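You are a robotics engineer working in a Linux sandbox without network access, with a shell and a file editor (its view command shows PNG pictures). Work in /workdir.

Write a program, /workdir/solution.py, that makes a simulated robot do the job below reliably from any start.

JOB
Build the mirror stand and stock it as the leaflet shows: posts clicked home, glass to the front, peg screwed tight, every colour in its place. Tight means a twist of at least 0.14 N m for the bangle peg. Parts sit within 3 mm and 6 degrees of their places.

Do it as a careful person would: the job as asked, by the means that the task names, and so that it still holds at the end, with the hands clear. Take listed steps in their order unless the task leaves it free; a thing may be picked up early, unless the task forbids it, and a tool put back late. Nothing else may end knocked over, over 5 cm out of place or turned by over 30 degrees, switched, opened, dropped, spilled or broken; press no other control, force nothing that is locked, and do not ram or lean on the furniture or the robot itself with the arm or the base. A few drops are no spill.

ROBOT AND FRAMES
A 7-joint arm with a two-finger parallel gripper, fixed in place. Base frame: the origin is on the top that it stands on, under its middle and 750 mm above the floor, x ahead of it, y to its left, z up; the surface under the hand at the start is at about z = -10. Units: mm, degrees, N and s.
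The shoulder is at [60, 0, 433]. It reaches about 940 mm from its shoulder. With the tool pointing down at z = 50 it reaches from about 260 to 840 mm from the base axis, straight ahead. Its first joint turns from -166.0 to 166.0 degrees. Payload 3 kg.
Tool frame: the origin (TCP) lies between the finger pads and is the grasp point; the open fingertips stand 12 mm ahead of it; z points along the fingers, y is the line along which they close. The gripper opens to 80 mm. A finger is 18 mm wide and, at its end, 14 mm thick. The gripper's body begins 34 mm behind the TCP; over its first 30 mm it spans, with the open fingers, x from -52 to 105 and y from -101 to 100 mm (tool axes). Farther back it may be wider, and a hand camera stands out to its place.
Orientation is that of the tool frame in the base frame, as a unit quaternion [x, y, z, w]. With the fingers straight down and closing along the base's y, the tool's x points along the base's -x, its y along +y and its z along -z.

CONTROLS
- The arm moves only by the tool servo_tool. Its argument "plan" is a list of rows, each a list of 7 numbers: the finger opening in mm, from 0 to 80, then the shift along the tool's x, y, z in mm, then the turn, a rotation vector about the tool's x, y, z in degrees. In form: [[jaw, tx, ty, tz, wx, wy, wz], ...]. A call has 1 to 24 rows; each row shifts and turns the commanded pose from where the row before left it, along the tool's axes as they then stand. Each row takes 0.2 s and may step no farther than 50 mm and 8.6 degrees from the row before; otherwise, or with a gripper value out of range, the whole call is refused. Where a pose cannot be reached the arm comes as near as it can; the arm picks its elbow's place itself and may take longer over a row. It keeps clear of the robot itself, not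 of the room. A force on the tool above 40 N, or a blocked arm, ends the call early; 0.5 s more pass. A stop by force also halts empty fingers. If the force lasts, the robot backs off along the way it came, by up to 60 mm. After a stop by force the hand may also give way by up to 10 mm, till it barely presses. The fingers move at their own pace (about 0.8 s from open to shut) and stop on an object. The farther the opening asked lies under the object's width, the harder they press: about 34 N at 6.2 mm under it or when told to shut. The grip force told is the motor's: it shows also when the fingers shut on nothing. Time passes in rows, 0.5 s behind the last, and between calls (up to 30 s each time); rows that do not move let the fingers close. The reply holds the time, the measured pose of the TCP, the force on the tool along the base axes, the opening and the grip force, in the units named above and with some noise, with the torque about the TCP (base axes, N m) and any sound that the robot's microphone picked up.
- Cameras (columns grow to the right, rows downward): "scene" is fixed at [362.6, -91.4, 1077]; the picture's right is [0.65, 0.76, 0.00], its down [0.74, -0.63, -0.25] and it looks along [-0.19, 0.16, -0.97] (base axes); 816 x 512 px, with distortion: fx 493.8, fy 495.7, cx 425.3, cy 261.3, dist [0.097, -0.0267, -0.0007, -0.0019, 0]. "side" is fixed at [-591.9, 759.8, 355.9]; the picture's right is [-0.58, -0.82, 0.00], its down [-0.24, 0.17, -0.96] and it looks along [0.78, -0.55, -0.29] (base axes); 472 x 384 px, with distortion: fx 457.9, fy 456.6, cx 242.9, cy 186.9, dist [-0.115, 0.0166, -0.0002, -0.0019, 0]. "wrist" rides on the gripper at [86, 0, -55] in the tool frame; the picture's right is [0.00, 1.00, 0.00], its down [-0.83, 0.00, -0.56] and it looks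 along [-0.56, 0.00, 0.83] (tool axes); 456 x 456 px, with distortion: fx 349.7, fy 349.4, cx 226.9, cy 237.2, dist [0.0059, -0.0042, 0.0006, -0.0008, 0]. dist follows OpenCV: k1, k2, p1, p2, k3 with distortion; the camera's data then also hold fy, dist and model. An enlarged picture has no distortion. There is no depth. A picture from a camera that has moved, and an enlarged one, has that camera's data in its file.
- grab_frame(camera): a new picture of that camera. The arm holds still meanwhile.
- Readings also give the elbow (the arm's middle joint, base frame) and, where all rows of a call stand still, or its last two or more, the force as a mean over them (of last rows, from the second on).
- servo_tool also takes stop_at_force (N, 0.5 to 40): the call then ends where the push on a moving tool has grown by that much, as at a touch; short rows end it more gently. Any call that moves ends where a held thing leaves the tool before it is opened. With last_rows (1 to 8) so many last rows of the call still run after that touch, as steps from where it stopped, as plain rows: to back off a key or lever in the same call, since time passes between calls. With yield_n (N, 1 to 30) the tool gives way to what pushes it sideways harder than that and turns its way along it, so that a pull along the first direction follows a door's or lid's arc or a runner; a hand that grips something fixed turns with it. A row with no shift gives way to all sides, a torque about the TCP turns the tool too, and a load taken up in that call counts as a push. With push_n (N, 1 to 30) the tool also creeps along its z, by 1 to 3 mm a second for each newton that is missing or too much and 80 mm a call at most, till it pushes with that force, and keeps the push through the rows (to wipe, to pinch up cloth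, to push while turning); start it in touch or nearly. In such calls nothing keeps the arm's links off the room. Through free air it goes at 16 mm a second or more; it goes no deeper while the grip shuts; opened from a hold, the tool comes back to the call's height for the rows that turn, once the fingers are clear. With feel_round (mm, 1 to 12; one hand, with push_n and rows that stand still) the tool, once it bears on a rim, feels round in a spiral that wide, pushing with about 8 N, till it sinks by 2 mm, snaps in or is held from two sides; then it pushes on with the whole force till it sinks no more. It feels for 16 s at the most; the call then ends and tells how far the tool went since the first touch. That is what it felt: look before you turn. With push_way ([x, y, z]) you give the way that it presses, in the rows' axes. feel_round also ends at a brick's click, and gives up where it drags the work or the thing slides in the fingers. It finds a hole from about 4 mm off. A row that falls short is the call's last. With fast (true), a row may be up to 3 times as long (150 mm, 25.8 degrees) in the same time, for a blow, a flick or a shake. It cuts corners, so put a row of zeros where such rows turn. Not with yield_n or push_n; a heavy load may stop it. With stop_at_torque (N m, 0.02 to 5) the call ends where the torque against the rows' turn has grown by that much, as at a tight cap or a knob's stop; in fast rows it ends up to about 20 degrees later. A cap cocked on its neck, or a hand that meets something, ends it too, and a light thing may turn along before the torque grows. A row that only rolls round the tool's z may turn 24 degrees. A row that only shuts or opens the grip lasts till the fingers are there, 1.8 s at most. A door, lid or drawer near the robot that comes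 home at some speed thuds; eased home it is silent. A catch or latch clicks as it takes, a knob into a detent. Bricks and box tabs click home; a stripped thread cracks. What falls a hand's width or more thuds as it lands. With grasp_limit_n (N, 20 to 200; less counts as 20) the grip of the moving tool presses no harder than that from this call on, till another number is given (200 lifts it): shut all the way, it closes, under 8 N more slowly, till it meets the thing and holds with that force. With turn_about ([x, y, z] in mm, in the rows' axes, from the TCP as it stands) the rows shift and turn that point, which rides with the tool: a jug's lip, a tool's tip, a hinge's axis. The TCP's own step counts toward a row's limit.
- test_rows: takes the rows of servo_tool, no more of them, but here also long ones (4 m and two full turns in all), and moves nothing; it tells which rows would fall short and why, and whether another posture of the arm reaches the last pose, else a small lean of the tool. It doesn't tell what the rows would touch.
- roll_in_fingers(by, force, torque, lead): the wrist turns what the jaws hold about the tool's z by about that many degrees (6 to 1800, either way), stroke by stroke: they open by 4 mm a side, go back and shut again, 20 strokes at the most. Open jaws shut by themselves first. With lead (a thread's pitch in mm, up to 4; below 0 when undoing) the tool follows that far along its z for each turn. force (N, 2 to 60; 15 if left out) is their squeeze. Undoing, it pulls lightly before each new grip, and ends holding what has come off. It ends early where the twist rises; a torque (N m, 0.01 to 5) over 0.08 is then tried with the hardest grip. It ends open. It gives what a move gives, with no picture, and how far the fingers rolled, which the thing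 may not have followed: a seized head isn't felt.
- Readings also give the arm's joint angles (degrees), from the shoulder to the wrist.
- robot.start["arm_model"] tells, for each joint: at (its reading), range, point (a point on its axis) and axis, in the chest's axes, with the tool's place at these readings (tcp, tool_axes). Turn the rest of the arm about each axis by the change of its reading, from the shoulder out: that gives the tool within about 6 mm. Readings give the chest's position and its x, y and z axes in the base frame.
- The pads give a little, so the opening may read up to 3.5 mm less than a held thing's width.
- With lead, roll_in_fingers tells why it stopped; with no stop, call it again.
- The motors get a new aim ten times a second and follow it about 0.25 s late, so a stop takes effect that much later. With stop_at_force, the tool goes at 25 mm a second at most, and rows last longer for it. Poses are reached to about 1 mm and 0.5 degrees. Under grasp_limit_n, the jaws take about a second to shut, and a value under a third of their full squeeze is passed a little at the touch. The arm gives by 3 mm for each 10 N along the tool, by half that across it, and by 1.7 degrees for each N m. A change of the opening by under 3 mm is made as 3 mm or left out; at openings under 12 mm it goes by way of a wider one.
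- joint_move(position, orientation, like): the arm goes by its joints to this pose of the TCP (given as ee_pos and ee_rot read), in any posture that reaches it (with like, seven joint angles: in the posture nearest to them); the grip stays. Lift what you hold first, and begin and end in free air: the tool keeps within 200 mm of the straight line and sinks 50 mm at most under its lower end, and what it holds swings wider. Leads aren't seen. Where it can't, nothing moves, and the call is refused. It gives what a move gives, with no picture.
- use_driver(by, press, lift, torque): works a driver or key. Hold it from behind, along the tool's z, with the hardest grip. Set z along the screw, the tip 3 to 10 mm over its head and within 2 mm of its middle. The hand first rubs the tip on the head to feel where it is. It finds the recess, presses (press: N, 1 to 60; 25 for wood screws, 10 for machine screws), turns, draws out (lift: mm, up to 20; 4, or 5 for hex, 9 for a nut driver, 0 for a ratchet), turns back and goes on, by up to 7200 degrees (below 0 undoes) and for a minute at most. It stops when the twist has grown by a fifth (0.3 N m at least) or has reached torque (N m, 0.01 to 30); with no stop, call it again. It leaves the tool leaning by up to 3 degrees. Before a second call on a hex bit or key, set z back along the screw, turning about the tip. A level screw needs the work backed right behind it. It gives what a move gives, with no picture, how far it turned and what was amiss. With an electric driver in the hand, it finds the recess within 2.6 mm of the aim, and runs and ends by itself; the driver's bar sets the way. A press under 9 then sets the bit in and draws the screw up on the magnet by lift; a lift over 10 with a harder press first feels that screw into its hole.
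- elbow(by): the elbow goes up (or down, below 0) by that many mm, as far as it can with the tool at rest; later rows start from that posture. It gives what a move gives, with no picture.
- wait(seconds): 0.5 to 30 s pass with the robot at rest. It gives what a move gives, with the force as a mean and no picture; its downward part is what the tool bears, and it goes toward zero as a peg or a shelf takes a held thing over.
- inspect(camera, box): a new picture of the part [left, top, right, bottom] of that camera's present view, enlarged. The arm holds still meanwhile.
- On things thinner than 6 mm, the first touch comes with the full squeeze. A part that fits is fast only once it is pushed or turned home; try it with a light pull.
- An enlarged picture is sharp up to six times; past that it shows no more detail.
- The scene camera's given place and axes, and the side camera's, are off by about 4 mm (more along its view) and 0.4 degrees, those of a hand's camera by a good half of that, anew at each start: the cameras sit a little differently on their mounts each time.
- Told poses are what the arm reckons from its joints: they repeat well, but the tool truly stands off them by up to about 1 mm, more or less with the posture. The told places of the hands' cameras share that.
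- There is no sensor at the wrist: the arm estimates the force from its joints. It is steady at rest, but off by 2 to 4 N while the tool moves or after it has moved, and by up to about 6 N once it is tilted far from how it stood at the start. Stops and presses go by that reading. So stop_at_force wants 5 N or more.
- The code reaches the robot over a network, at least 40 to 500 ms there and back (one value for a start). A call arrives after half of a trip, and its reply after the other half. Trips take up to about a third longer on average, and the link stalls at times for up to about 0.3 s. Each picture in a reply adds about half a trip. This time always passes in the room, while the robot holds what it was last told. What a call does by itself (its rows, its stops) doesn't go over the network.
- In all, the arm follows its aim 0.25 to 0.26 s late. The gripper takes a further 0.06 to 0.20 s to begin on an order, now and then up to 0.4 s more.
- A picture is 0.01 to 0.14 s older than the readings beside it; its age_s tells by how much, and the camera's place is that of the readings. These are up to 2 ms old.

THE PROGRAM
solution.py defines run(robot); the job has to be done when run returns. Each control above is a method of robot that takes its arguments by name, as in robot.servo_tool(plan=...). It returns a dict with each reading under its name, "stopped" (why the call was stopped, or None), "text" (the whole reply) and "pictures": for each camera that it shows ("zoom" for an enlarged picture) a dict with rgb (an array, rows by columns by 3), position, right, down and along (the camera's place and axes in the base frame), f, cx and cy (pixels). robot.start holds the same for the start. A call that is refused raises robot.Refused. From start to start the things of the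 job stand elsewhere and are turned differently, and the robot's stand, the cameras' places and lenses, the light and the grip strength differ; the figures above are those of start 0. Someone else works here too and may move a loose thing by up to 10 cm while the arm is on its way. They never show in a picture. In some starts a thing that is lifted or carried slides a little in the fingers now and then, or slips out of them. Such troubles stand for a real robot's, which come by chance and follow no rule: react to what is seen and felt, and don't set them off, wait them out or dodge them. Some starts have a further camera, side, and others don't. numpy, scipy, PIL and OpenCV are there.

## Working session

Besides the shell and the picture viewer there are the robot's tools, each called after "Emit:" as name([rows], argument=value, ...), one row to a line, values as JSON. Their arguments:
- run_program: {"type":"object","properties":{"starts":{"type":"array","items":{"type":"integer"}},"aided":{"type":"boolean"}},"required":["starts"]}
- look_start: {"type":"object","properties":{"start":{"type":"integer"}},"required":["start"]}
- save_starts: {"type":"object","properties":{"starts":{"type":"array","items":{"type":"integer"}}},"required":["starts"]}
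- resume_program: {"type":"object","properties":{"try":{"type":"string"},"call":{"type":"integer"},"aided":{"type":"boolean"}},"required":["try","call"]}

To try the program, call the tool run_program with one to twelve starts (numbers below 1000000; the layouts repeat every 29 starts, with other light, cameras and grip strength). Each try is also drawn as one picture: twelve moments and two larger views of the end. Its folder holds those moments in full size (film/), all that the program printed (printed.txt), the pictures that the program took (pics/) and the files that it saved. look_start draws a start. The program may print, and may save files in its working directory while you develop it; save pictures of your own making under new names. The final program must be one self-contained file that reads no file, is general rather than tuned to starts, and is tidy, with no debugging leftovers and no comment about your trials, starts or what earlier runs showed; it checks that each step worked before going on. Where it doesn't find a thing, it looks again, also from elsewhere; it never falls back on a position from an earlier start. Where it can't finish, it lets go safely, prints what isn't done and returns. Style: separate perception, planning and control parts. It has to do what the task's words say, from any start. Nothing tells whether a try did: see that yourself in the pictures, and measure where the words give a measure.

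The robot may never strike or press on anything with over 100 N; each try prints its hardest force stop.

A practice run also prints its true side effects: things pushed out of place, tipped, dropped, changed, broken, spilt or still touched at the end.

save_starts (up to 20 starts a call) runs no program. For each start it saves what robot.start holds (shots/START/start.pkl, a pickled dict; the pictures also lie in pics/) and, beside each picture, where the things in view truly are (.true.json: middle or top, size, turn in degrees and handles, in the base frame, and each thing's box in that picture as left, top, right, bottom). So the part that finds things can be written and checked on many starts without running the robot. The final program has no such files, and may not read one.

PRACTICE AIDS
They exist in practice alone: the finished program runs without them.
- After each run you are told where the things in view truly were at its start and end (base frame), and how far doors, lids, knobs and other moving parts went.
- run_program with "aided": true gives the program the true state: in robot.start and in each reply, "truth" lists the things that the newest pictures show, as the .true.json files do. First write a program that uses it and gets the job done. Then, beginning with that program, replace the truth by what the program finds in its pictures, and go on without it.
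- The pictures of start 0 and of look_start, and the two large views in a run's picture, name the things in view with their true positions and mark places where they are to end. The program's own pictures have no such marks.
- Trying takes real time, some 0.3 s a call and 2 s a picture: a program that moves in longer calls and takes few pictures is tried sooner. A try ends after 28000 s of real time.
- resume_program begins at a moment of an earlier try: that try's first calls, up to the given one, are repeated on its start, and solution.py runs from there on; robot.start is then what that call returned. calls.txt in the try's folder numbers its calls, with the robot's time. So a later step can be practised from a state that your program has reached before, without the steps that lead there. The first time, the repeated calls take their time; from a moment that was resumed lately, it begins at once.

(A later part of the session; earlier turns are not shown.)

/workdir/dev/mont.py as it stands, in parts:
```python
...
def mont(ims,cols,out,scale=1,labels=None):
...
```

```bash
cd /workdir/dev && cat parts/70_job.py parts/60_control.py
```

```text
# ======================================================================= the job


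class Job:
    def __init__(self, robot):
        self.arm, self.world = Arm(robot), World()
        self.scout = Scout(self.arm, self.world)
        self.fitter = Fitter(self.arm, self.world, self.scout)
        self.slides = []  # the poses of the things that were slid, with their shifts
        self.uneasy = False  # whether something went wrong that may have upset the work
        self.doubts = 0  # how often in a row no plan was found
        self.pressed = set()  # the parts that have been pressed home in vain since they were last taken

    def work_on(self, parts):
        for part in parts:
            if self.world.depth_in_seat(part, part.T) and part.kind is PEG:
                return self.fitter.screw_home(part)
            if self.world.depth_in_seat(part, part.T) and part.kind is not BANGLE and part not in self.pressed:
                self.pressed.add(part)
                return self.fitter.press_home(part)
        plan = plan_step(self.world, parts)
        self.doubts = self.doubts + 1 if plan is None else 0
        if plan is None:
            for part in parts:
                part.lose()
            raise (Setback if self.doubts < 3 else DeadEnd)(f"there is no way to move the {parts[0].name}")
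        if isinstance(plan, Slide):
            log('== slide', plan.T[:3, 3], plan.by)
            return self.slides.append((plan.T, self.fitter.slide(plan)))
        take, give, seat, part = plan
        log('==', part.name, take.cost, give.cost, 'lean', take.grasp.lean, take.grasp.T[:3, 3], 'h', give.height, take.q, give.q)
        self.pressed.discard(part)
        self.fitter.pick(part, take)
        return self.fitter.put(give, seat)

    def open_parts(self, names):
        return [self.world.parts[name] for name in names if not self.world.parts[name].placed]

    def advance(self, names):
        """Does the next thing that a step needs; tells whether there was nothing left."""
        if self.uneasy:
            self.uneasy = False
            self.scout.inspect_work()
        self.scout.find_lost()
        parts = self.open_parts(names)
        if parts:
            mark(self)
            self.work_on(parts)
        return not parts

    def make_room(self):
        slide = plan_board_slide(self.world)
        if slide:
            self.fitter.slide(slide)
        return True

    def put_trays_back(self):
        """Slides a tray back that was slid aside; tells whether none is left that can be."""
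        for tray in (self.world.parts_tray, self.world.stock_tray):
            back = -sum((by for T, by in self.slides if T is tray), np.zeros(3))
            for by in np.outer((0.95, 0.8, 0.65, 0.5), back) if norm(back) > 25 else ():
                slide = Slide(tray, by)
                if slides_freely(self.world, slide) and plan_hand(self.world, slide):
                    self.slides.append((tray, self.fitter.slide(slide)))
                    return False
        return True

    def persist(self, tries, action, *arguments):
        """Repeats an action till it tells that it is through, recovering from setbacks."""
        for _ in range(tries):
            try:
                if action(*arguments):
                    return True
            except (Setback, ValueError) as setback:
                print("Setback:", setback)
                with contextlib.suppress(Setback):
                    self.recover(setback)
        return False

    def recover(self, setback):
        """Gets the hand empty, and keeps in mind where things went wrong."""
        fitter = self.fitter
        self.arm.set_jaw(self.arm.jaw)
        self.uneasy = not isinstance(setback, Moved) and len(self.open_parts(KINDS)) < len(KINDS)
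        if not fitter.has_dropped() and self.scout.target is not None and not isinstance(setback, Moved):
            self.world.mishaps.append(self.scout.target)
        if fitter.part is not None:
            fitter.set_down()

    def do(self):
        if not self.persist(3, self.scout.survey):
            raise DeadEnd("not all things on the table could be made out")
        self.persist(2, self.make_room)
        for _ in range(3):
            for names in STEPS:
                if not self.persist(10 + 5 * len(names), self.advance, names):
                    raise DeadEnd("a step does not work out")
            self.persist(6, self.put_trays_back)
            self.persist(3, self.scout.inspect_work)
            if not self.open_parts(KINDS):
                return


def run(robot):
    job = Job(robot)
    try:
        job.do()
    except DeadEnd as reason:
        print("Stopping:", reason)
        job.persist(6, job.put_trays_back)
        job.persist(3, job.scout.withdraw)
    left = [part.name for part in job.open_parts(KINDS)]
    print("Not done: " + ", ".join(left) if left else "The mirror stand is built and stocked.")


# ======================================================================= control


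class Setback(Exception):
    """A step did not work out; the job may try it again."""


class Moved(Setback):
    """A thing is not where the plan has it."""


class DeadEnd(Exception):
    """The job cannot go on."""


class Arm:
    """The robot's controls in terms of poses, with its latest readings."""

    def __init__(self, robot):
        self.robot, self.reading = robot, robot.start
        self.lenses = robot.start["pictures"]
        self.jaw = 80.0
        self.calibration, self.cast = Calibration(), None
        self.sounds = ""
        self.aim = self.told  # the commanded pose, from which the rows go on

    def call(self, control, **arguments):
        try:
            reply = getattr(self.robot, control)(**arguments)
        except self.robot.Refused as refusal:
            raise Setback(f"{control} was refused: {refusal}") from refusal
        if "ee_pos" in reply:
            self.reading = reply
        self.sounds += str(reply.get("heard", ""))
        return reply

    @property
    def told(self):
        T = pose(*self.reading["ee_pos"])
        T[:3, :3] = Rotation.from_quat(self.reading["ee_rot"]).as_matrix()
        return T

    @property
    def tool(self):
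        return self.calibration.correction(self.joints) @ self.told

    @property
    def joints(self):
        return np.array(self.reading["joint angles"], float)

    @property
    def width(self):
        return self.reading["grip_width"]

    @property
    def force(self):
        return np.array(self.reading.get("mean force", self.reading["force"]), float)

    def rows(self, poses):
        steps = [inv(a) @ b for a, b in zip(poses, poses[1:])]
        return [[float(v) for v in (self.jaw, *S[:3, 3], *rotvec(S))] for S in steps]

    def reaches(self, poses):
        """Whether the tool can be led through the poses from the present posture."""
        some = np.array(poses)[np.linspace(0, len(poses) - 1, min(len(poses), 24)).astype(int)]
        some = inv(self.calibration.correction(self.joints)) @ some
        try:
            reply = self.call("test_rows", plan=self.rows([self.aim, *some]))
        except Setback:
            return False
        return "row" not in str(reply.get("would fall short", ""))

    def move(self, *poses, step=40.0, **options):
        """Moves the tool in straight lines; tells whether something stopped it or it fell far short."""
        points = [self.aim]
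        for goal in inv(self.calibration.correction(self.joints)) @ np.array(poses):
            n = 1 + int(max(np.divide(apart(points[-1], goal), (step, 8.0))))
            points += [blend(points[-1], goal, k / n) for k in range(1, n + 1)]
        for k in range(0, len(points) - 1, 24):
            part = points[k:k + 25]
            stopped = self.call("servo_tool", plan=self.rows(part), **options)["stopped"]
            self.aim = part[-1]
            if stopped:
                passed = [blend(a, b, t) for a, b in zip(part, part[1:]) for t in np.linspace(0, 1, 200 // len(part))]
                self.aim = min(passed, key=lambda T: np.hypot(*apart(T, self.told)))
            astray = max(np.divide(apart(self.aim, self.told), (5.0, 1.5)))
            if "measured" in str(stopped) or astray > 1:
                log('offset', self.told[:3, 3] - self.aim[:3, 3], rotvec(inv(self.aim) @ self.told))
                self.aim = self.told
            self.aim = shifted(self.aim, (self.told - self.aim)[:3, 3] / 2)  # half of a miss is taken to be lasting
            if stopped or astray > 3:
                return True
        return False

    def nudge(self, by, **options):
        return self.move(shifted(self.calibration.correction(self.joints) @ self.aim, by), **options)

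    def set_jaw(self, opening, **options):
        self.jaw = float(opening)
        self.call("servo_tool", plan=[[self.jaw, 0, 0, 0, 0, 0, 0]] * 3, **options)

    def take_posture(self, q):
        """Goes to a posture by the joints; tells whether the robot agreed to."""
        T = arm_frames(q)[0, 7]
        try:
            reply = self.call("joint_move", position=T[:3, 3].tolist(),
                              orientation=Rotation.from_matrix(T[:3, :3]).as_quat().tolist(), like=q.tolist())
        except Setback:
            return False
        self.aim = self.told
        if reply["stopped"]:
            raise Setback("the arm was stopped on its way")
        return True

    def swing(self, path):
        """Goes along a straight joint path, in halves where the robot refuses; tells whether it got there."""
        if abs(self.joints - path[0])[3:].max() > 20:  # the arm has picked another posture for itself
            return False
        if self.take_posture(path[-1]):
            return True
        if len(path) < 3:
            return self.follow(path)
        return self.swing(path[:len(path) // 2 + 1]) and self.swing(path[len(path) // 2:])

    def follow(self, path):
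        """Leads the tool along a joint path, slowly if it holds something; tells whether it got there."""
        tools = arm_frames(path + self.calibration.bias)[:, 7]
        marks, step = [0], 44 if self.jaw else 20
        for k in range(1, len(path) - 1):
            if max(np.divide(apart(tools[marks[-1]], tools[k + 1]), (step, 8))) > 1:
                marks.append(k)
        short = self.move(*tools[marks[1:] + [-1]], step=step + 4.0)
        if self.reading["stopped"]:
            raise Setback("the arm was stopped on its way")
        return not short

    def look(self, points, margin=8.0):
        """An enlarged wrist picture of some points and a margin round them."""
        lens = self.lenses["wrist"]
        size = lens["rgb"].shape[0]
        p = apply(inv(self.tool @ self.calibration.camera), points)
        depth = np.maximum(p[:, 2:], 20)
        uv, pad = (lens["cx"], lens["cy"]) + lens["f"] * p[:, :2] / depth, lens["f"] * margin / depth
        low, high = np.clip((uv - pad).min(0), 0, size), np.clip((uv + pad).max(0), 0, size)
        side = int(np.clip((high - low).max(), size / 5, size))
        left, top = (int(v) for v in np.clip((low + high - side) / 2, 0, size - side))
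        reply = self.call("inspect", camera="wrist", box=[left, top, left + side, top + side])
        view = View(reply["pictures"]["zoom"], self.joints, self.cast)
        self.calibration.place(view)
        view.blinds = finger_boxes(self.width).grown(0.5).at(view.tool) + STAND + TRUNK
        return view

    def overview(self, camera):
        """A camera's whole view."""
        height, width = self.lenses[camera]["rgb"].shape[:2]
        return View(self.call("inspect", camera=camera, box=[0, 0, width, height])["pictures"]["zoom"])
```

```bash
cd /workdir/runs/072_start328 && sed -n 1,3p calls.txt | cut -c1-300; grep -n "feel_round\|push_n" calls.txt | cut -c1-60 | tail -20; ls pics | sed -n 1,6p; cat /workdir/dev/mont.py
```

```text
1 1.7 s servo_tool
2 4.1 s joint_move
3 4.4 s inspect
000_scene.json
000_scene.png
000_side.json
000_side.png
000_wrist.json
000_wrist.png
import sys,cv2,numpy as np
def mont(ims,cols,out,scale=1,labels=None):
    ims=[cv2.resize(i,None,fx=scale,fy=scale,interpolation=cv2.INTER_AREA if scale<1 else cv2.INTER_CUBIC) for i in ims]
    h=max(i.shape[0] for i in ims);w=max(i.shape[1] for i in ims)
    rows=(len(ims)+cols-1)//cols
    M=np.zeros((rows*h,cols*w,3),np.uint8)
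    for k,i in enumerate(ims):
        if i.ndim==2: i=np.dstack([i]*3)
        M[k//cols*h:k//cols*h+i.shape[0],k%cols*w:k%cols*w+i.shape[1]]=i
        if labels: cv2.putText(M,str(labels[k]),(k%cols*w+3,k//cols*h+15),0,0.5,(0,255,255),1)
    cv2.imwrite(out,M)
if __name__=='__main__':
    out,cols,scale=sys.argv[1],int(sys.argv[2]),float(sys.argv[3])
    mont([cv2.imread(f) for f in sys.argv[4:]],cols,out,scale,[f[-24:] for f in sys.argv[4:]])
```

```bash
cd /workdir/runs/072_start328 && awk '$2>1020 && $2<1500 {printf "%s:%s:%s ", $1,$2,substr($4,1,2)}' calls.txt | fold -w 200; echo; ls pics | grep png | sed -n '100,104p'; cat pics/$(ls pics | grep json | sed -n 100p) | head -c 900
```

```text
549:1021.4:te 550:1024.8:se 551:1026.8:se 552:1027.1:in 553:1028.5:se 554:1031.0:se 555:1032.0:se 556:1033.0:se 557:1034.0:se 558:1036.7:se 559:1038.3:se 560:1039.5:se 561:1039.8:in 562:1041.4:te 563:
1046.4:se 564:1046.8:in 565:1047.6:in 566:1049.6:se 567:1050.6:se 568:1051.6:se 569:1054.0:se 570:1057.7:se 571:1059.3:se 572:1061.2:se 573:1061.5:in 574:1062.3:in 575:1064.6:te 576:1070.2:se 577:1075
.1:se 578:1077.0:se 579:1077.3:in 580:1078.8:se 581:1081.2:se 582:1082.2:se 583:1083.2:se 584:1084.2:se 585:1086.9:se 586:1088.5:se 587:1089.7:se 588:1090.0:in 589:1091.7:se 590:1096.2:se 591:1097.4:j
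o 592:1098.9:jo 593:1100.9:jo 594:1102.5:jo 595:1104.2:jo 596:1106.1:jo 597:1107.4:jo 598:1109.0:jo 599:1110.3:jo 600:1111.7:jo 601:1112.7:se 602:1113.1:te 603:1113.4:in 604:1113.9:in 605:1115.0:te 60
6:1116.0:se 607:1116.3:in 608:1118.2:se 609:1119.2:se 610:1120.2:se 611:1122.8:se 612:1124.8:se 613:1126.0:se 614:1127.0:se 615:1128.0:se 616:1130.7:se 617:1132.7:se 618:1134.0:se 619:1135.0:se 620:11
36.0:se 621:1138.8:se 622:1140.8:se 623:1142.0:se 624:1143.0:se 625:1144.0:se 626:1146.7:se 627:1148.7:se 628:1149.9:se 629:1151.0:se 630:1152.0:se 631:1154.7:se 632:1156.7:se 633:1157.9:se 634:1158.9
:se 635:1159.9:se 636:1162.6:se 637:1164.8:se 638:1166.0:se 639:1167.0:se 640:1168.1:se 641:1170.7:se 642:1172.7:se 643:1173.7:se 644:1174.1:te 645:1175.1:se 646:1175.4:in 647:1175.9:in 648:1178.3:jo 
649:1179.9:jo 650:1181.1:jo 651:1181.4:te 652:1181.7:in 653:1183.5:se 654:1184.6:se 655:1185.6:se 656:1188.0:se 657:1190.0:se 658:1191.2:se 659:1192.2:se 660:1193.2:se 661:1195.7:se 662:1197.7:se 663:
1198.9:se 664:1199.9:se 665:1200.9:se 666:1203.3:se 667:1205.3:se 668:1206.5:se 669:1207.5:se 670:1208.5:se 671:1211.2:se 672:1213.2:se 673:1214.4:se 674:1215.4:se 675:1216.5:se 676:1219.0:se 677:1220
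.8:se 678:1222.1:se 679:1223.1:se 680:1224.1:se 681:1226.5:se 682:1228.5:se 683:1229.7:se 684:1230.7:se 685:1231.7:se 686:1234.2:se 687:1236.1:se 688:1237.3:se 689:1238.3:se 690:1239.3:se 691:1241.8:s
e 692:1243.6:se 693:1244.9:se 694:1245.9:se 695:1246.9:se 696:1249.4:se 697:1251.6:se 698:1252.8:se 699:1253.8:se 700:1254.9:se 701:1257.5:se 702:1259.5:se 703:1260.8:se 704:1261.8:se 705:1262.8:se 70
6:1265.7:se 707:1267.3:se 708:1268.3:se 709:1269.7:se 710:1271.4:te 711:1277.1:se 712:1282.1:se 713:1282.4:in 714:1284.5:te 715:1286.3:se 716:1286.6:in 717:1288.6:se 718:1289.6:se 719:1290.7:se 720:12
92.1:se 721:1295.5:se 722:1297.1:se 723:1298.9:se 724:1299.2:in 725:1300.1:te 726:1305.8:se 727:1307.6:se 728:1307.9:in 729:1308.5:te 730:1312.2:se 731:1312.5:in 732:1313.1:te 733:1316.7:se 734:1317.0
:in 735:1324.4:te 736:1329.0:se 737:1330.9:se 738:1331.2:in 739:1332.6:se 740:1335.0:se 741:1336.0:se 742:1337.1:se 743:1338.1:se 744:1340.7:se 745:1342.3:se 746:1344.1:se 747:1344.4:in 748:1346.5:te 
749:1352.1:se 750:1355.5:se 751:1355.9:in 752:1356.8:in 753:1358.6:se 754:1359.6:se 755:1360.6:se 756:1363.1:se 757:1366.5:se 758:1369.9:se 759:1371.5:se 760:1373.3:se 761:1373.7:in 762:1374.5:in 763:
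1377.3:te 764:1382.9:se 765:1388.5:se 766:1391.2:se 767:1392.8:se 768:1393.1:in 769:1394.5:se 770:1396.9:se 771:1398.0:se 772:1399.0:se 773:1400.0:se 774:1402.6:se 775:1404.4:se 776:1405.6:se 777:1405
.9:in 778:1410.8:se 779:1412.0:jo 780:1413.8:jo 781:1415.9:jo 782:1417.3:jo 783:1418.8:jo 784:1420.8:jo 785:1421.8:jo 786:1423.4:se 787:1424.7:jo 788:1426.7:jo 789:1427.8:jo 790:1429.6:se 791:1429.9:t
e 792:1430.2:in 793:1430.7:in 794:1432.6:se 795:1433.7:se 796:1434.7:se 797:1437.4:se 798:1439.4:se 799:1440.6:se 800:1441.7:se 801:1442.8:se 802:1445.2:se 803:1447.2:se 804:1448.5:se 805:1449.5:se 80
6:1450.5:se 807:1453.2:se 808:1455.2:se 809:1456.5:se 810:1457.5:se 811:1458.6:se 812:1461.2:se 813:1463.3:se 814:1464.6:se 815:1465.6:se 816:1466.6:se 817:1469.3:se 818:1471.2:se 819:1472.4:se 820:14
73.4:se 821:1474.5:se 822:1477.1:se 823:1479.2:se 824:1480.4:se 825:1481.4:se 826:1482.5:se 827:1485.2:se 828:1487.2:se 829:1488.2:se 830:1488.6:te 831:1489.6:se 832:1489.9:in 833:1490.4:in 834:1491.7
:te 835:1492.7:se 836:1493.0:in 837:1495.1:se 838:1496.2:se 839:1497.2:se 
1248_zoom.png
124_zoom.png
1252_zoom.png
1255_zoom.png
1258_zoom.png
{"position": [604.3, 73.4, 413.2], "right": [-0.9853, -0.1709, 0.0022], "down": [-0.1643, 0.95, 0.2654], "along": [-0.0475, 0.2611, -0.9642], "f": 349.7, "cx": 226.3, "cy": 237.5, "age_s": 0.036}
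```

```bash
cd /workdir/runs/072_start328/pics && python3 /workdir/dev/mont.py /workdir/dev/v/m328.png 4 0.75 579_zoom.png 588_zoom.png 603_zoom.png 604_zoom.png 607_zoom.png 646_zoom.png 647_zoom.png 652_zoom.png 768_zoom.png 777_zoom.png 792_zoom.png 793_zoom.png 2>&1 | tail -3; ls | grep png | sort -n | awk -F_ '$1>570 && $1<960 {printf "%s ", $1}'
```

```text
         ~~~~~~~~~~^^^^^^^^^^^^^^^^^^^^^^^^^^^^^^^^^^^^^^^^^^^^^^^^^^^^^^^^^^^^^^^^^^^^^^^^^^^^^^^^^^^^^^^
cv2.error: OpenCV(4.12.0) /io/opencv/modules/imgproc/src/resize.cpp:4208: error: (-215:Assertion failed) !ssize.empty() in function 'resize'

571 578 588 591 592 600 601 605 614 618 619 627 628 633 642 658 659 662 702 703 708 770 773 782 786 789 792 796 805 809 810 820 821 827 836 852 853 892 893 896 918 919 924 927 930 933 936 940 943 946 950 953 956 959 
```

```bash
cd /workdir/dev && cat > pc.py <<'EOF'
import sys,glob,os,cv2
from mont import mont
d=sys.argv[1]; cols=int(sys.argv[2]); scale=float(sys.argv[3])
calls=[int(l.split()[0]) for l in open(d+'/calls.txt') if 'inspect' in l]
pics=sorted(glob.glob(d+'/pics/*_zoom.png'),key=lambda f:int(os.path.basename(f).split('_')[0]))
print(len(calls),len(pics))
m=dict(zip(calls,pics))
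sel=[int(a) for a in sys.argv[4:]]
mont([cv2.resize(cv2.imread(m[c]),(456,456)) for c in sel],cols,'/workdir/dev/v/m.png',scale,sel)
EOF
python3 pc.py /workdir/runs/072_start328 4 0.75 579 588 603 604 607 646 647 652 768 777 792 793
```

```text
486 486
```

View /workdir/dev/v/m.png

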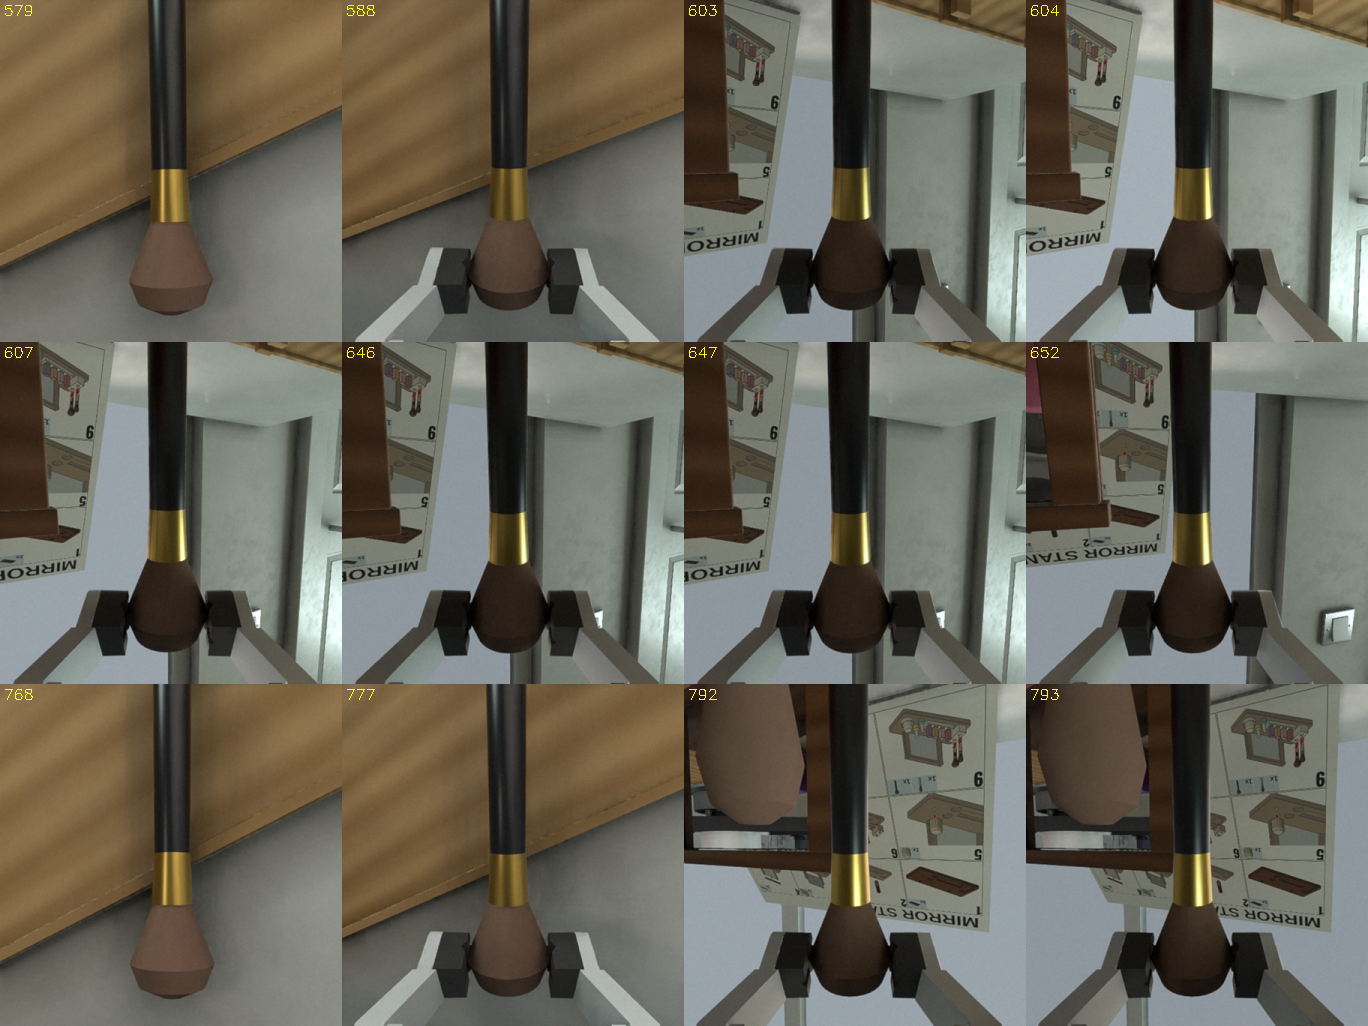

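```bash
cd /workdir/dev && cat parts/52_plan2.py
```

```text
HOVER = 18.0  # height over a seat's entry at which a part is clear of it
BACK = 60.0  # the hand comes and goes this far in a straight line
DETOUR = 5.0  # the cost of setting a part down on its way


class Station:
    """A grasp on a part at some place: the tool's pose, posture and opening, and where the empty hand is clear."""

    def __init__(self, grasp, tool, height, opening, way, q, cost):
        self.grasp, self.tool, self.height, self.opening, self.q, self.cost = grasp, tool, height, opening, q, cost
        self.clear = shifted(tool, way * BACK)


def swept_clearance(moving, poses, by, fixed, enough=3.0):
    stops = np.concatenate([shifted(poses, by * t) for t in (0.12, 0.3, 0.52, 0.76, 1)])
    return box_clearance(moving, stops, fixed, enough).reshape(5, -1).min(0)


def finger_room(tools, width, seat, taking, own, others, fixtures):
    """For each tool pose the best height over the seat and finger opening, with a cost."""
    best = np.tile([np.inf, 0, 0], (len(tools), 1))
    spares = (9, 6, 4, 2.8) if taking else (5, 2.8)
    openings = [min(80, max(14, width + 2 * spare)) for spare in spares]
    fit = [box_clearance(finger_boxes(opening), tools, own, 2.0) > 0.2 for opening in openings]
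    for height in np.unique(np.append(np.arange(0, seat.sink, 2.0), seat.sink)):
        at = shifted(tools, UP * height)
        palm = np.zeros(len(at))
        hopeful = best[:, 0] > height / 12 + 0.15
        palm[hopeful] = box_clearance(PALM, at[hopeful], others, 12.0)
        for spare, opening, fits in zip(spares, openings, fit):
            cost = 1.5 * ramp(palm, 12, 2) ** 2 + height / 12 + (6 / spare ** 2 if taking else 0.3 / spare)
            k = np.flatnonzero((palm > 2) & fits & (cost < best[:, 0]))
            fingers = finger_boxes(opening, width)
            gap, fixed = (box_clearance(fingers, at[k], boxes, 5.0) for boxes in (others, fixtures))
            cost = cost[k] + 0.8 * ramp(gap, 4, 0.5) ** 2 + ramp(fixed - gap, 0, 3)
            better = (gap > 0.5) & (cost < best[k, 0])
            best[k[better]] = np.column_stack([cost[better], np.tile((height, opening), (better.sum(), 1))])
    return best.T


def free_ways(tools, hand, own, others):
    """For each tool pose a direction in which the hand gets clear; NaN where there is none."""
    ways = np.full((len(tools), 3), np.nan)
    for up in (0, 1, 100, -0.3):
        k = np.flatnonzero(np.isnan(ways[:, 0]))
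        way = unit(up * UP - tools[k, :3, 2])
        free = ((swept_clearance(hand, tools[k], way * BACK, others) > 0.5)
                & (swept_clearance(hand, tools[k], way * BACK, own) > -0.5))
        ways[k[free]] = way[free]
    return ways


def stations(world, part, seat, options, taking):
    """The grasps with which a part can be taken from a seat, or let go there."""
    obstacles = world.obstacles(part)
    others = (obstacles + STAND).within(seat.T[:3, 3], 400)
    own = part.kind.shape.boxes.at(seat.T)
    found = []
    if swept_clearance(own, [pose()], UP * (seat.entry + HOVER), STAND)[0] < 2:
        return found
    if part.T is None:  # it is in the hand, so the fingers are known to fit it
        own = own.grown(-1.9)
    for width in {g.width for g in options}:
        group = np.array([g for g in options if g.width == width])
        tools = np.array([seat.T @ g.T for g in group])
        k = (tools[:, 2, 2] < 0.15) & (abs(tools[:, 2, 1]) < 0.4)
        group, tools = group[k], tools[k]
        costs, heights, openings = finger_room(tools, width, seat, taking, own, others, world.fixtures() + STAND)
        for opening in np.unique(openings[np.isfinite(costs)]):
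            k = np.flatnonzero(np.isfinite(costs) & (openings == opening))
            at, rise = shifted(tools[k], UP * heights[k, None]), UP * (seat.entry + HOVER - heights[k, None])
            ways = free_ways(at, PALM + finger_boxes(opening), own, others)
            free = ~np.isnan(ways[:, 0]) & (swept_clearance(PALM + finger_boxes(width), at, rise, others) > 0.5)
            if free.any():
                k, at, rise, ways = k[free], at[free], rise[free], ways[free]
                q, extra = postures_through(at, (ways * BACK, rise), obstacles)
                extra += costs[k] + 3 * abs(at[:, 2, 1])
                extra += [g.cost / 2 + world.mistrust(T) for g, T in zip(group[k], at)]
                if taking:
                    eyes = shifted(at, ways * BACK) @ CAMERA[:, 3]
                    extra += [3 * ramp(part.kind.shape.hidden(seat.T, eye[:3], others), 0.45, 0.8) for eye in eyes]
                elif seat.entry:
                    extra += [3 * DETOUR * g.shaky for g in group[k]]
                found += [Station(*row) for row in zip(group[k], at, heights[k], openings[k], ways, q, extra)
                          if np.isfinite(row[-1])]
    return found


def postures_through(tools, shifts, obstacles):
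    """Postures at the tool poses from which the arm can also go by each of the shifts, and their costs."""
    ends = [tools] + [shifted(tools, by) for by in shifts]
    best, cost = np.full((len(tools), 7), np.nan), np.full(len(tools), np.inf)
    k = np.arange(len(tools))
    for lead in ends:
        seed, least = postures(lead[k], obstacles)
        k, seed, least = k[np.isfinite(least)], seed[np.isfinite(least)], least[np.isfinite(least)]
        if len(k):
            qs = [solve_joints(end[k], seed) for end in ends]
            costs = [np.where(arm_clearance(q, obstacles) > 5, posture_cost(q), np.inf) for q in qs]
            trial = np.max([least] + costs, 0)
            better = trial < cost[k]
            best[k[better]], cost[k[better]] = qs[0][better], trial[better]
            k = k[trial > least + 1]
        if not len(k):
            break
    return best, cost


def cheapest_pair(takes, gives):
    cheapest = {s.grasp.family: s for s in sorted(gives, key=lambda s: -s.cost)}
    pairs = [(a.cost + cheapest[a.grasp.family].cost, a, cheapest[a.grasp.family])
             for a in takes if a.grasp.family in cheapest]
    return min(pairs, key=first, default=(np.inf, None, None))


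def related(kind, found):
    families = {s.grasp.family for s in found}
    return [g for g in kind.grasps if g.family in families]


def present_seat(world, part, T):
    """The seat that a part at T has to be lifted out of; it cannot lie lower than what bears it."""
    depth, points = world.depth_in_seat(part, T), apply(T, part.kind.shape.edges.points)
    sunk = 0.0 if depth else np.clip((world.floor(points) - points[:, 2]).max(), 0, 2.5)
    return Seat(raised(T, sunk), depth or part.kind.stand * (T[2, 2] > 0.9))


def free_places(world, part, attitudes, near):
    """Seats on the table, tray or board where a part has room, handiest first."""
    places = [world.parts_tray @ pose(x, y) for x in (-70, 0, 70) for y in (-48, 0, 48)]
    places += [world.board @ pose(x, y, -BOARD_THICKNESS) for x in range(-550, 551, 100) for y in (-125, -215, -305)]
    places += [world.board @ pose(x, y) for x, y in ((-50, 12), (10, 12), (135, 20), (-140, 48), (0, 30))]
    places = np.array([T @ A for T in places for A in attitudes])
    room = box_clearance(part.kind.shape.boxes, shifted(places, 12 * UP), world.obstacles(part) + STAND)
    level = box_clearance(part.kind.shape.boxes.grown(1.0), shifted(places, 3.5 * UP), world.fixtures())
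    places = sorted(places[(room > 9) & (level > 0) & world.over_table(places[:, :3, 3])],
                    key=lambda T: abs(norm(T[:2, 3] - SHOULDER[:2]) - 430) + 0.3 * apart(T, near)[0])
    return [Seat(T, 0.0, 1.0) for T in places]


def resting_places(world, part, near):
    """Seats where a part can be stood upright in order to take it anew."""
    if part.kind.stand:
        taken = np.array([p.T[:3, 3] for p in world.parts.values() if p is not part and p.T is not None])
        empty = [T for T in world.stands(part) if norm(taken - T[:3, 3]).min() > 15]
        return [Seat(T, part.kind.stand, part.kind.stand - 18) for T in empty]
    return free_places(world, part, [pose(yaw=a) for a in ((0,) if part.kind.round else (0, 45, 90, 135))], near)[:12]


def plan_transfer(world, part, T, seat, gives):
    """How to take a part at T, and where to let go: at its seat, or first upright at a resting place."""
    kind = part.kind
    takes = stations(world, part, present_seat(world, part, T), kind.grasps, True)
    best = (*cheapest_pair(takes, gives), seat)
    if takes and gives:
        least = DETOUR + min(s.cost for s in takes) + min(s.cost for s in gives)
        for rest in resting_places(world, part, T) if best[0] > least + 1.5 else ():
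            cost, take, give = cheapest_pair(takes, stations(world, part, rest, related(kind, takes), False))
            if cost + DETOUR < best[0]:
                cost += DETOUR + cheapest_pair(stations(world, part, rest, related(kind, gives), True), gives)[0]
                best = min(best, (cost, take, give, rest), key=first)
            if best[0] < least + 2.5:
                break
    return best, takes


def roll_range(tool, q, obstacles):
    """How far the hand is free to roll back and forth about its axis."""
    hand, limits = PALM + finger_boxes(56), []
    for angles in np.outer((-1, 1), np.arange(0, 121, 5.0)):
        free = box_clearance(hand, [tool @ pose(yaw=a) for a in angles], obstacles + STAND, 8.0) > 6
        free &= (q[6] + angles > JOINT_RANGE[6, 0] + 5) & (q[6] + angles < JOINT_RANGE[6, 1] - 5)
        limits.append(angles[max(np.cumprod(free).sum() - 1, 0)])
    return limits


def giving_stations(world, part, seat, options):
    """The stations at a seat; at a thread the hand has to stand along it and have room for its strokes."""
    if not seat.threaded:
        return stations(world, part, seat, options, False)
    found = stations(world, part, seat, [g for g in options if g.lean < 3 and norm(g.T[:2, 3]) < 3], False)
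    obstacles = world.obstacles(part).within(seat.T[:3, 3], 300)
    for station in found:
        station.cost += 100 / max(np.ptp(roll_range(station.tool, station.q, obstacles)), 1)
    return found


def plan_release(world, part, grasp, seat, q):
    """The best station near a posture at which a part can be let go as it is held, or None."""
    options = [Grasp(pose(yaw=a) @ grasp.T, grasp.width) for a in part.kind.turns]
    found = giving_stations(world, part, seat, options)
    return min(found, key=lambda station: station.cost + abs(station.q - q).max() / 60, default=None)


def plan_move(world, part):
    """The next move that brings a part toward its seat: (cost, station to take, station to give, seat)."""
    seat = world.seat(part)
    gives = giving_stations(world, part, seat, part.kind.grasps)
    best, takes = plan_transfer(world, part, part.T, seat, gives)
    if takes and gives and best[0] > 3 * DETOUR and part.T[2, 2] < 0.5:
        lying = ON_END.get(part.kind, part.T)
        lying = shifted(lying, -apply(lying, part.kind.middle))
        lying = raised(lying, -part.kind.shape.edges.at(lying).points[:, 2].min())
        for rest in free_places(world, part, [pose(yaw=a) @ lying for a in range(0, 360, 60)], part.T)[:18]:
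            cost, take, give = cheapest_pair(takes, stations(world, part, rest, related(part.kind, takes), False))
            if cost + DETOUR < best[0]:
                cost += DETOUR + plan_transfer(world, part, rest.T, seat, gives)[0][0]
                if cost < best[0]:
                    return cost, take, give, rest
    return best


ROOMY = 18.0  # the gap kept on the way from place to place
ABOVE_LOOSE_THINGS = 140.0  # and the height over the table


def joint_line(a, b, step=3.0):
    return np.linspace(a, b, 2 + int(abs(b - a).max() / step))


def exits(q, each_gap):
    """Paths that lead from a posture up into free air, each with a cost; the plainest ones come first."""
    tool = arm_frames(q)[0, 7]
    out = unit((tool[:3, 3] - SHOULDER) * (1, 1, 0))
    side, back = np.cross(UP, out), -tool[:3, 2]
    least = np.minimum(4.0, each_gap(q) - 0.7)
    lengths = np.append([7, 14], np.arange(25.0, 330, 20))
    ways = [UP, UP + back, UP + 0.4 * out, UP - out, UP + side, UP - side, back, UP + out, UP - 3 * out,
            UP + 3 * side, UP - 3 * side, UP + 3 * out]
    for n, (lean, way) in enumerate(itertools.product((0, 0.15, -0.15), ways)):
        tools = np.array([turn(*side * lean * d) @ tool for d in lengths])
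        tools[:, :3, 3] = tool[:3, 3] + unit(way) * lengths[:, None]
        path = np.vstack([q, solve_joints(tools, q)])
        gaps = each_gap(path)
        reached = np.cumprod((gaps > least).all(0) & (abs(np.diff(path, axis=0, prepend=q[None])).max(1) < 30))
        gap = gaps.min(0)
        found = [(lengths[k - 1] + 10 * n, path[:k + 1])
                 for k in (4, 6, 8, 11, 14, 18) if reached[k] and gap[k] > ROOMY]
        if n == 0 and gap[0] > ROOMY:
            found.insert(0, (0.0, path[:1]))
        for cost, path in found[::-2]:
            heading = yaw_of(shifted(arm_frames(path[-1])[0, 7], -SHOULDER), 3)
            high = np.array([np.clip(heading, -150, 110), -12, 0, 128, 0, 64, path[-1, 6]])
            onward = joint_line(path[-1], high)
            if each_gap(onward).min() > ROOMY:
                found.append((cost + 400, np.vstack([path, onward])))
        yield found


def wander(ups, downs, gaps):
    """Lets two sets of paths grow toward random postures till two of them join; None if they do not."""
    random, sides = np.random.default_rng(0), (ups, downs)
    ends = np.array([ups[0][0], downs[0][0]])
    least = min(10, gaps(ups[-1][-1])[0] - 0.7, gaps(downs[-1][-1])[0] - 0.7)

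    def grow(paths, toward):
        path = min(paths, key=lambda path: norm(path[-1] - toward))
        line = joint_line(path[-1], toward, 1.5)
        free = np.cumprod(gaps(line) > least).sum()
        paths.append(np.vstack([path, line if free == len(line) else line[:2 * free // 3]]))
        return free == len(line)

    for n in range(300):
        between = random.uniform(*np.sort(ends, 0)) - (0, 25, 0, 15, 0, -20, 0)
        grow(sides[n % 2], np.clip(between + random.normal(0, 25, 7), *(JOINT_RANGE + (8, -8)).T))
        if grow(sides[1 - n % 2], sides[n % 2][-1][-1]):
            return np.vstack([ups[-1], downs[-1][::-1]])
    return None


def shortened(path, passable):
    """A path with its longest stretch that can be gone straight made so."""
    marks = np.linspace(0, len(path) - 1, 14).astype(int)
    for a, b in sorted(itertools.combinations(marks, 2), key=lambda pair: pair[0] - pair[1]):
        line = joint_line(path[a], path[b])
        if passable(line):
            return np.vstack([path[:a], line, path[b + 1:]])
    return path


SAG = 17.0  # so far a thing may slide down in the fingers
OUTS, RISES = np.arange(-4, 8) * 22.0, np.arange(13) * 20.0  # how far a load may be led off its plain way
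PLAIN = (4, 0)  # where in those it is on that way


def carrying_lattice(start, goal, upright, lean):
    """Tool poses round the way between two postures, by stage, shift outward and rise; they may lean as they rise."""
    tools = arm_frames(joint_line(start, goal))[:, 7]
    A, B, D = tools[0], tools[-1], tools[-1] @ inv(tools[0])
    spin = sum(rotvec(b @ inv(a))[2] for a, b in zip(tools, tools[1:]))
    spin += wrap(np.degrees(np.arctan2(D[1, 0] - D[0, 1], D[0, 0] + D[1, 1])) - spin)
    headings = np.unwrap([yaw_of(shifted(T, -SHOULDER), 3) for T in tools], period=360)[[0, -1]]
    ends = [(heading, norm((T[:3, 3] - SHOULDER)[:2]), T[2, 3], t) for heading, T, t in zip(headings, (A, B), (0, 1))]
    stages = np.linspace(*ends, 3 + int(max(np.ptp(headings) / 3.5, abs(goal - start).max() / 9, apart(A, B)[0] / 25)))
    lattice = np.zeros((len(stages), len(OUTS), len(RISES), 4, 4))
    for poses, (heading, radius, z, t) in zip(lattice, stages):
        frame = pose(*SHOULDER[:2], z, heading)
        if upright:
            attitude = pose(yaw=t * spin) @ blend(A, pose(yaw=-spin) @ B, t)
        else:
            attitude = arm_frames(start + t * (goal - start))[0, 7]
        poses[:] = [turn(*frame[:3, 1] * lean * rise) @ attitude for rise in RISES]
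        poses[..., :3, 3] = apply(frame, [[(radius + out, 0, rise) for rise in RISES] for out in OUTS])
    return lattice


def lattice_risks(world, lattice, seeds, hand, load):
    """The postures at a lattice's poses, and the risk of a way through each: it grows with the height of a fall."""
    fixed, haunts = world.obstacles(), world.haunts()
    sagged = load + load.at(pose(*-SAG * lattice[-1][PLAIN][2, :3]))
    q, gap, risk = np.zeros((*lattice.shape[:3], 7)), *np.zeros((2, *lattice.shape[:3]))
    for k, seed in enumerate(seeds):
        tools = lattice[k].reshape(-1, 4, 4)
        joints, places = solve_joints(tools, seed), tools[:, :3] @ (*load.corners().mean(0), 1)
        near = fixed.within(places.mean(0), 480)
        gaps = np.minimum(box_clearance(hand + sagged, tools, near + STAND + TRUNK), arm_clearance(joints, near))
        behind = apply(inv(world.board), places)[:, 1] > 45
        remote = behind | ~world.over_table(places) | STAND.hide(places, -1e5 * UP)
        q[k].flat, gap[k].flat = joints, gaps
        risk[k].flat = ((places[:, 2] - world.table) / 100 * (1 + 0.5 * remote) + 3 * ramp(gaps, 28, 10) ** 2
                        + 3 * (box_clearance(hand + load, tools, haunts) < 12)
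                        + np.minimum(posture_cost(joints), 9) / 6)
    least, stage = np.full(gap.shape, 13.0), np.arange(len(q))[:, None, None]
    for end in (0, len(q) - 1):  # next to the ends it may be as tight as it is there
        aside = norm(lattice[..., :2, 3] - lattice[end][PLAIN][:2, 3]) + 10 * abs(stage - end)
        least = np.minimum(least, min(4, gap[end][PLAIN] - 0.7) + aside / 6)
    return q, np.where(gap > least, risk, np.inf)


def safest_way(q, places, risk, free):
    """The joint path of least risk through a lattice whose every link is free, or None."""
    index, links = np.arange(risk.size).reshape(risk.shape), []
    beyond = np.pad(index, 1, constant_values=-1)
    q, places, risk = q.reshape(-1, 7), places.reshape(-1, 3), risk.ravel()
    for shift in itertools.product((0, -1), (-1, 0, 1), (-1, 0, 1)):
        a, b = index.ravel(), np.roll(beyond, shift, (0, 1, 2))[1:-1, 1:-1, 1:-1].ravel()
        k = (b >= 0) & (a != b) & np.isfinite(risk[a] + risk[b]) & (abs(q[a] - q[b]).max(1) < 20)
        a, b = a[k], b[k]
        links.append((np.hypot(norm(places[a] - places[b]), norm(q[a] - q[b])) * (risk[a] + risk[b]), a, b))
    costs, a, b = map(np.concatenate, zip(*links))
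    graph = sparse.csr_matrix((costs, (a, b)), (risk.size,) * 2)
    for _ in range(12):
        before, way = dijkstra(graph, indices=index[0][PLAIN], return_predecessors=True)[1], [index[-1][PLAIN]]
        while before[way[0]] >= 0:
            way.insert(0, before[way[0]])
        lines = {link: joint_line(*q[list(link)], 1.5) for link in zip(way, way[1:])}
        barred = [link for link, line in lines.items() if not free(line)]
        if not barred:
            return np.vstack([q[way[0]]] + [line[1:] for line in lines.values()]) if lines else None
        for link in barred:
            graph[link] = np.inf
    return None


def plan_carry(world, start, goal, hand, load):
    """Joint angles that carry a load low, over the open table and, if it can be, upright; None if there are none."""
    fixed = world.obstacles() + STAND + TRUNK

    def gap(path):
        return box_clearance(hand + load, arm_frames(path)[:, 7], fixed).min()

    least = min(3, gap(np.array([start, goal])) - 1)
    for upright, lean in ((True, 0), (True, 0.15), (False, 0), (False, 0.15), (True, -0.15), (False, -0.15)):
        lattice = carrying_lattice(start, goal, upright, lean)
        q, risk = lattice_risks(world, lattice, np.linspace(start, goal, len(lattice)), hand, load)
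        path = safest_way(q, lattice[..., :3, 3], risk, lambda line: gap(line) > least)
        if path is not None:
            log('carry', upright, lean)
            return path
    return None


def plan_path(world, start, goal, hand, load):
    """Joint angles from one posture to another that keep the arm, the hand and its load clear of everything."""
    obstacles = world.obstacles()
    corners = (hand + load).corners()

    def each_gap(path):
        tools = arm_frames(np.nan_to_num(path))[:, 7]
        pairs = itertools.product((hand, load), (obstacles, STAND + TRUNK))
        gaps = [box_clearance(moving, tools, fixed) for moving, fixed in pairs]
        return np.array(gaps + [arm_clearance(path, obstacles)])

    def gaps(path):
        return each_gap(path).min(0)

    def short_and_free(path):
        A, B = arm_frames(path[[0, -1]])[:, 7]
        return (len(path) < 8 and norm(apply(A, corners) - apply(B, corners)).max() < 40
                and gaps(path).min() > min(10, *gaps(path[[0, -1]]) - 1))

    def passable(path):
        if short_and_free(path):
            return True
        tools = arm_frames(path)[:, 7]
        lowest = (tools[:, 2, :3] @ corners.T + tools[:, 2, 3:]).min()
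        return lowest > world.table + ABOVE_LOOSE_THINGS and gaps(path[::4]).min() > ROOMY and gaps(path).min() > ROOMY

    if len(load.T) and not short_and_free(joint_line(start, goal)):
        path = plan_carry(world, start, goal, hand, load)
        if path is not None:
            return path
    if passable(joint_line(start, goal)):
        return joint_line(start, goal)
    ups, downs = [], []
    for new_ups, new_downs in zip(exits(start, each_gap), exits(goal, each_gap)):
        pairs = [*itertools.product(new_ups, downs + new_downs), *itertools.product(ups, new_downs)]
        for (_, up), (_, down) in sorted(pairs, key=lambda pair: pair[0][0] + pair[1][0]):
            across = joint_line(up[-1], down[-1])
            if passable(across):
                return np.vstack([up, across, down[::-1]])
        ups, downs = ups + new_ups, downs + new_downs
    path = wander([path for _, path in ups] or [start[None]], [path for _, path in downs] or [goal[None]], gaps)
    log('wander', path is not None)
    return None if path is None else shortened(path, passable)


def comes_through(world, q, tools, planned):
    """Whether the arm, led by its tool alone, stays clear and ends in a posture about as good as the planned one."""
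    path = [q]
    for tool in tools:
        path.append(solve_joints(tool[None], path[-1])[0])
    gaps = arm_clearance(np.array(path), world.obstacles())
    return gaps.min() > min(3, gaps[0] - 1) and posture_cost(path[-1]) < posture_cost(planned) + 1.2


def legs(world, path, load):
    """Splits a path into short swings by the joints and stretches where it is too tight for those."""
    tools = arm_frames(path)[:, 7]
    roomy = box_clearance(load, tools, world.obstacles() + STAND + TRUNK) > ROOMY

    def swings(a, b):
        share = np.append(0, np.cumsum(norm(np.diff(path[a:b + 1], axis=0))))[:, None]
        straight = arm_frames(path[a] + share / max(share[-1, 0], 1e-9) * (path[b] - path[a]))[:, 7]
        stray = abs((straight - tools[a:b + 1]) * (100, 100, 100, 1)).max()
        return roomy[a:b + 1].all() and stray < 6 and abs(path[b] - path[a]).max() < 42

    a = 0
    while a < len(path) - 1:
        b, swing = a + 1, swings(a, a + 1)
        while b < len(path) - 1 and (swings(a, b + 1) if swing else not swings(b, b + 1)):
            b += 1
        yield path[a:b + 1], swing
        a = b


def plan_view(world, now, points, distance, earlier=(), slant=20.0, load=Boxes(), ignore=()):
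    """A posture from which the wrist camera sees the points, unlike the earlier camera poses."""
    target = points.mean(0)
    obstacles = world.obstacles()
    options = [(tilt, d, pose(*target, yaw) @ DOWN @ turn(y=34 - tilt) @ CAMERA @ pose(z=-d))
               for yaw in range(0, 360, 20) for tilt in (-15, 0, 15, 30, 42) for d in distance * np.array([1, 1.3])]
    cameras = np.array([C for _, _, C in options])
    cameras[:, :3, 3] = target - cameras[:, :3, 2] * np.array([d for _, d, _ in options])[:, None]
    tools = cameras @ inv(CAMERA)
    q, cost = postures(tools, obstacles, 25.0)
    cost[box_clearance(PALM + finger_boxes(80) + load, tools, obstacles + STAND, 40.0) < 35] = np.inf
    cost += [abs(tilt - slant) / 25 + 3 * (d / distance - 1) for tilt, d, _ in options]
    blinds = world.obstacles(*ignore).grown(-1.0) + STAND + TRUNK
    for k in np.flatnonzero(np.isfinite(cost)):
        cost[k] += 5 * blinds.hide(points, cameras[k, :3, 3]).mean()
        cost[k] += abs(q[k] - now).max() / 150 + world.mistrust(tools[k])
        cost[k] += sum(3 * ramp(norm(rotvec(inv(C) @ cameras[k])), 80, 0)
                       + 2 * ramp(angle_between(C[:3, 2], cameras[k, :3, 2]), 30, 0) for C in earlier)
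    return q[cost.argmin()] if np.isfinite(cost.min()) else None
```

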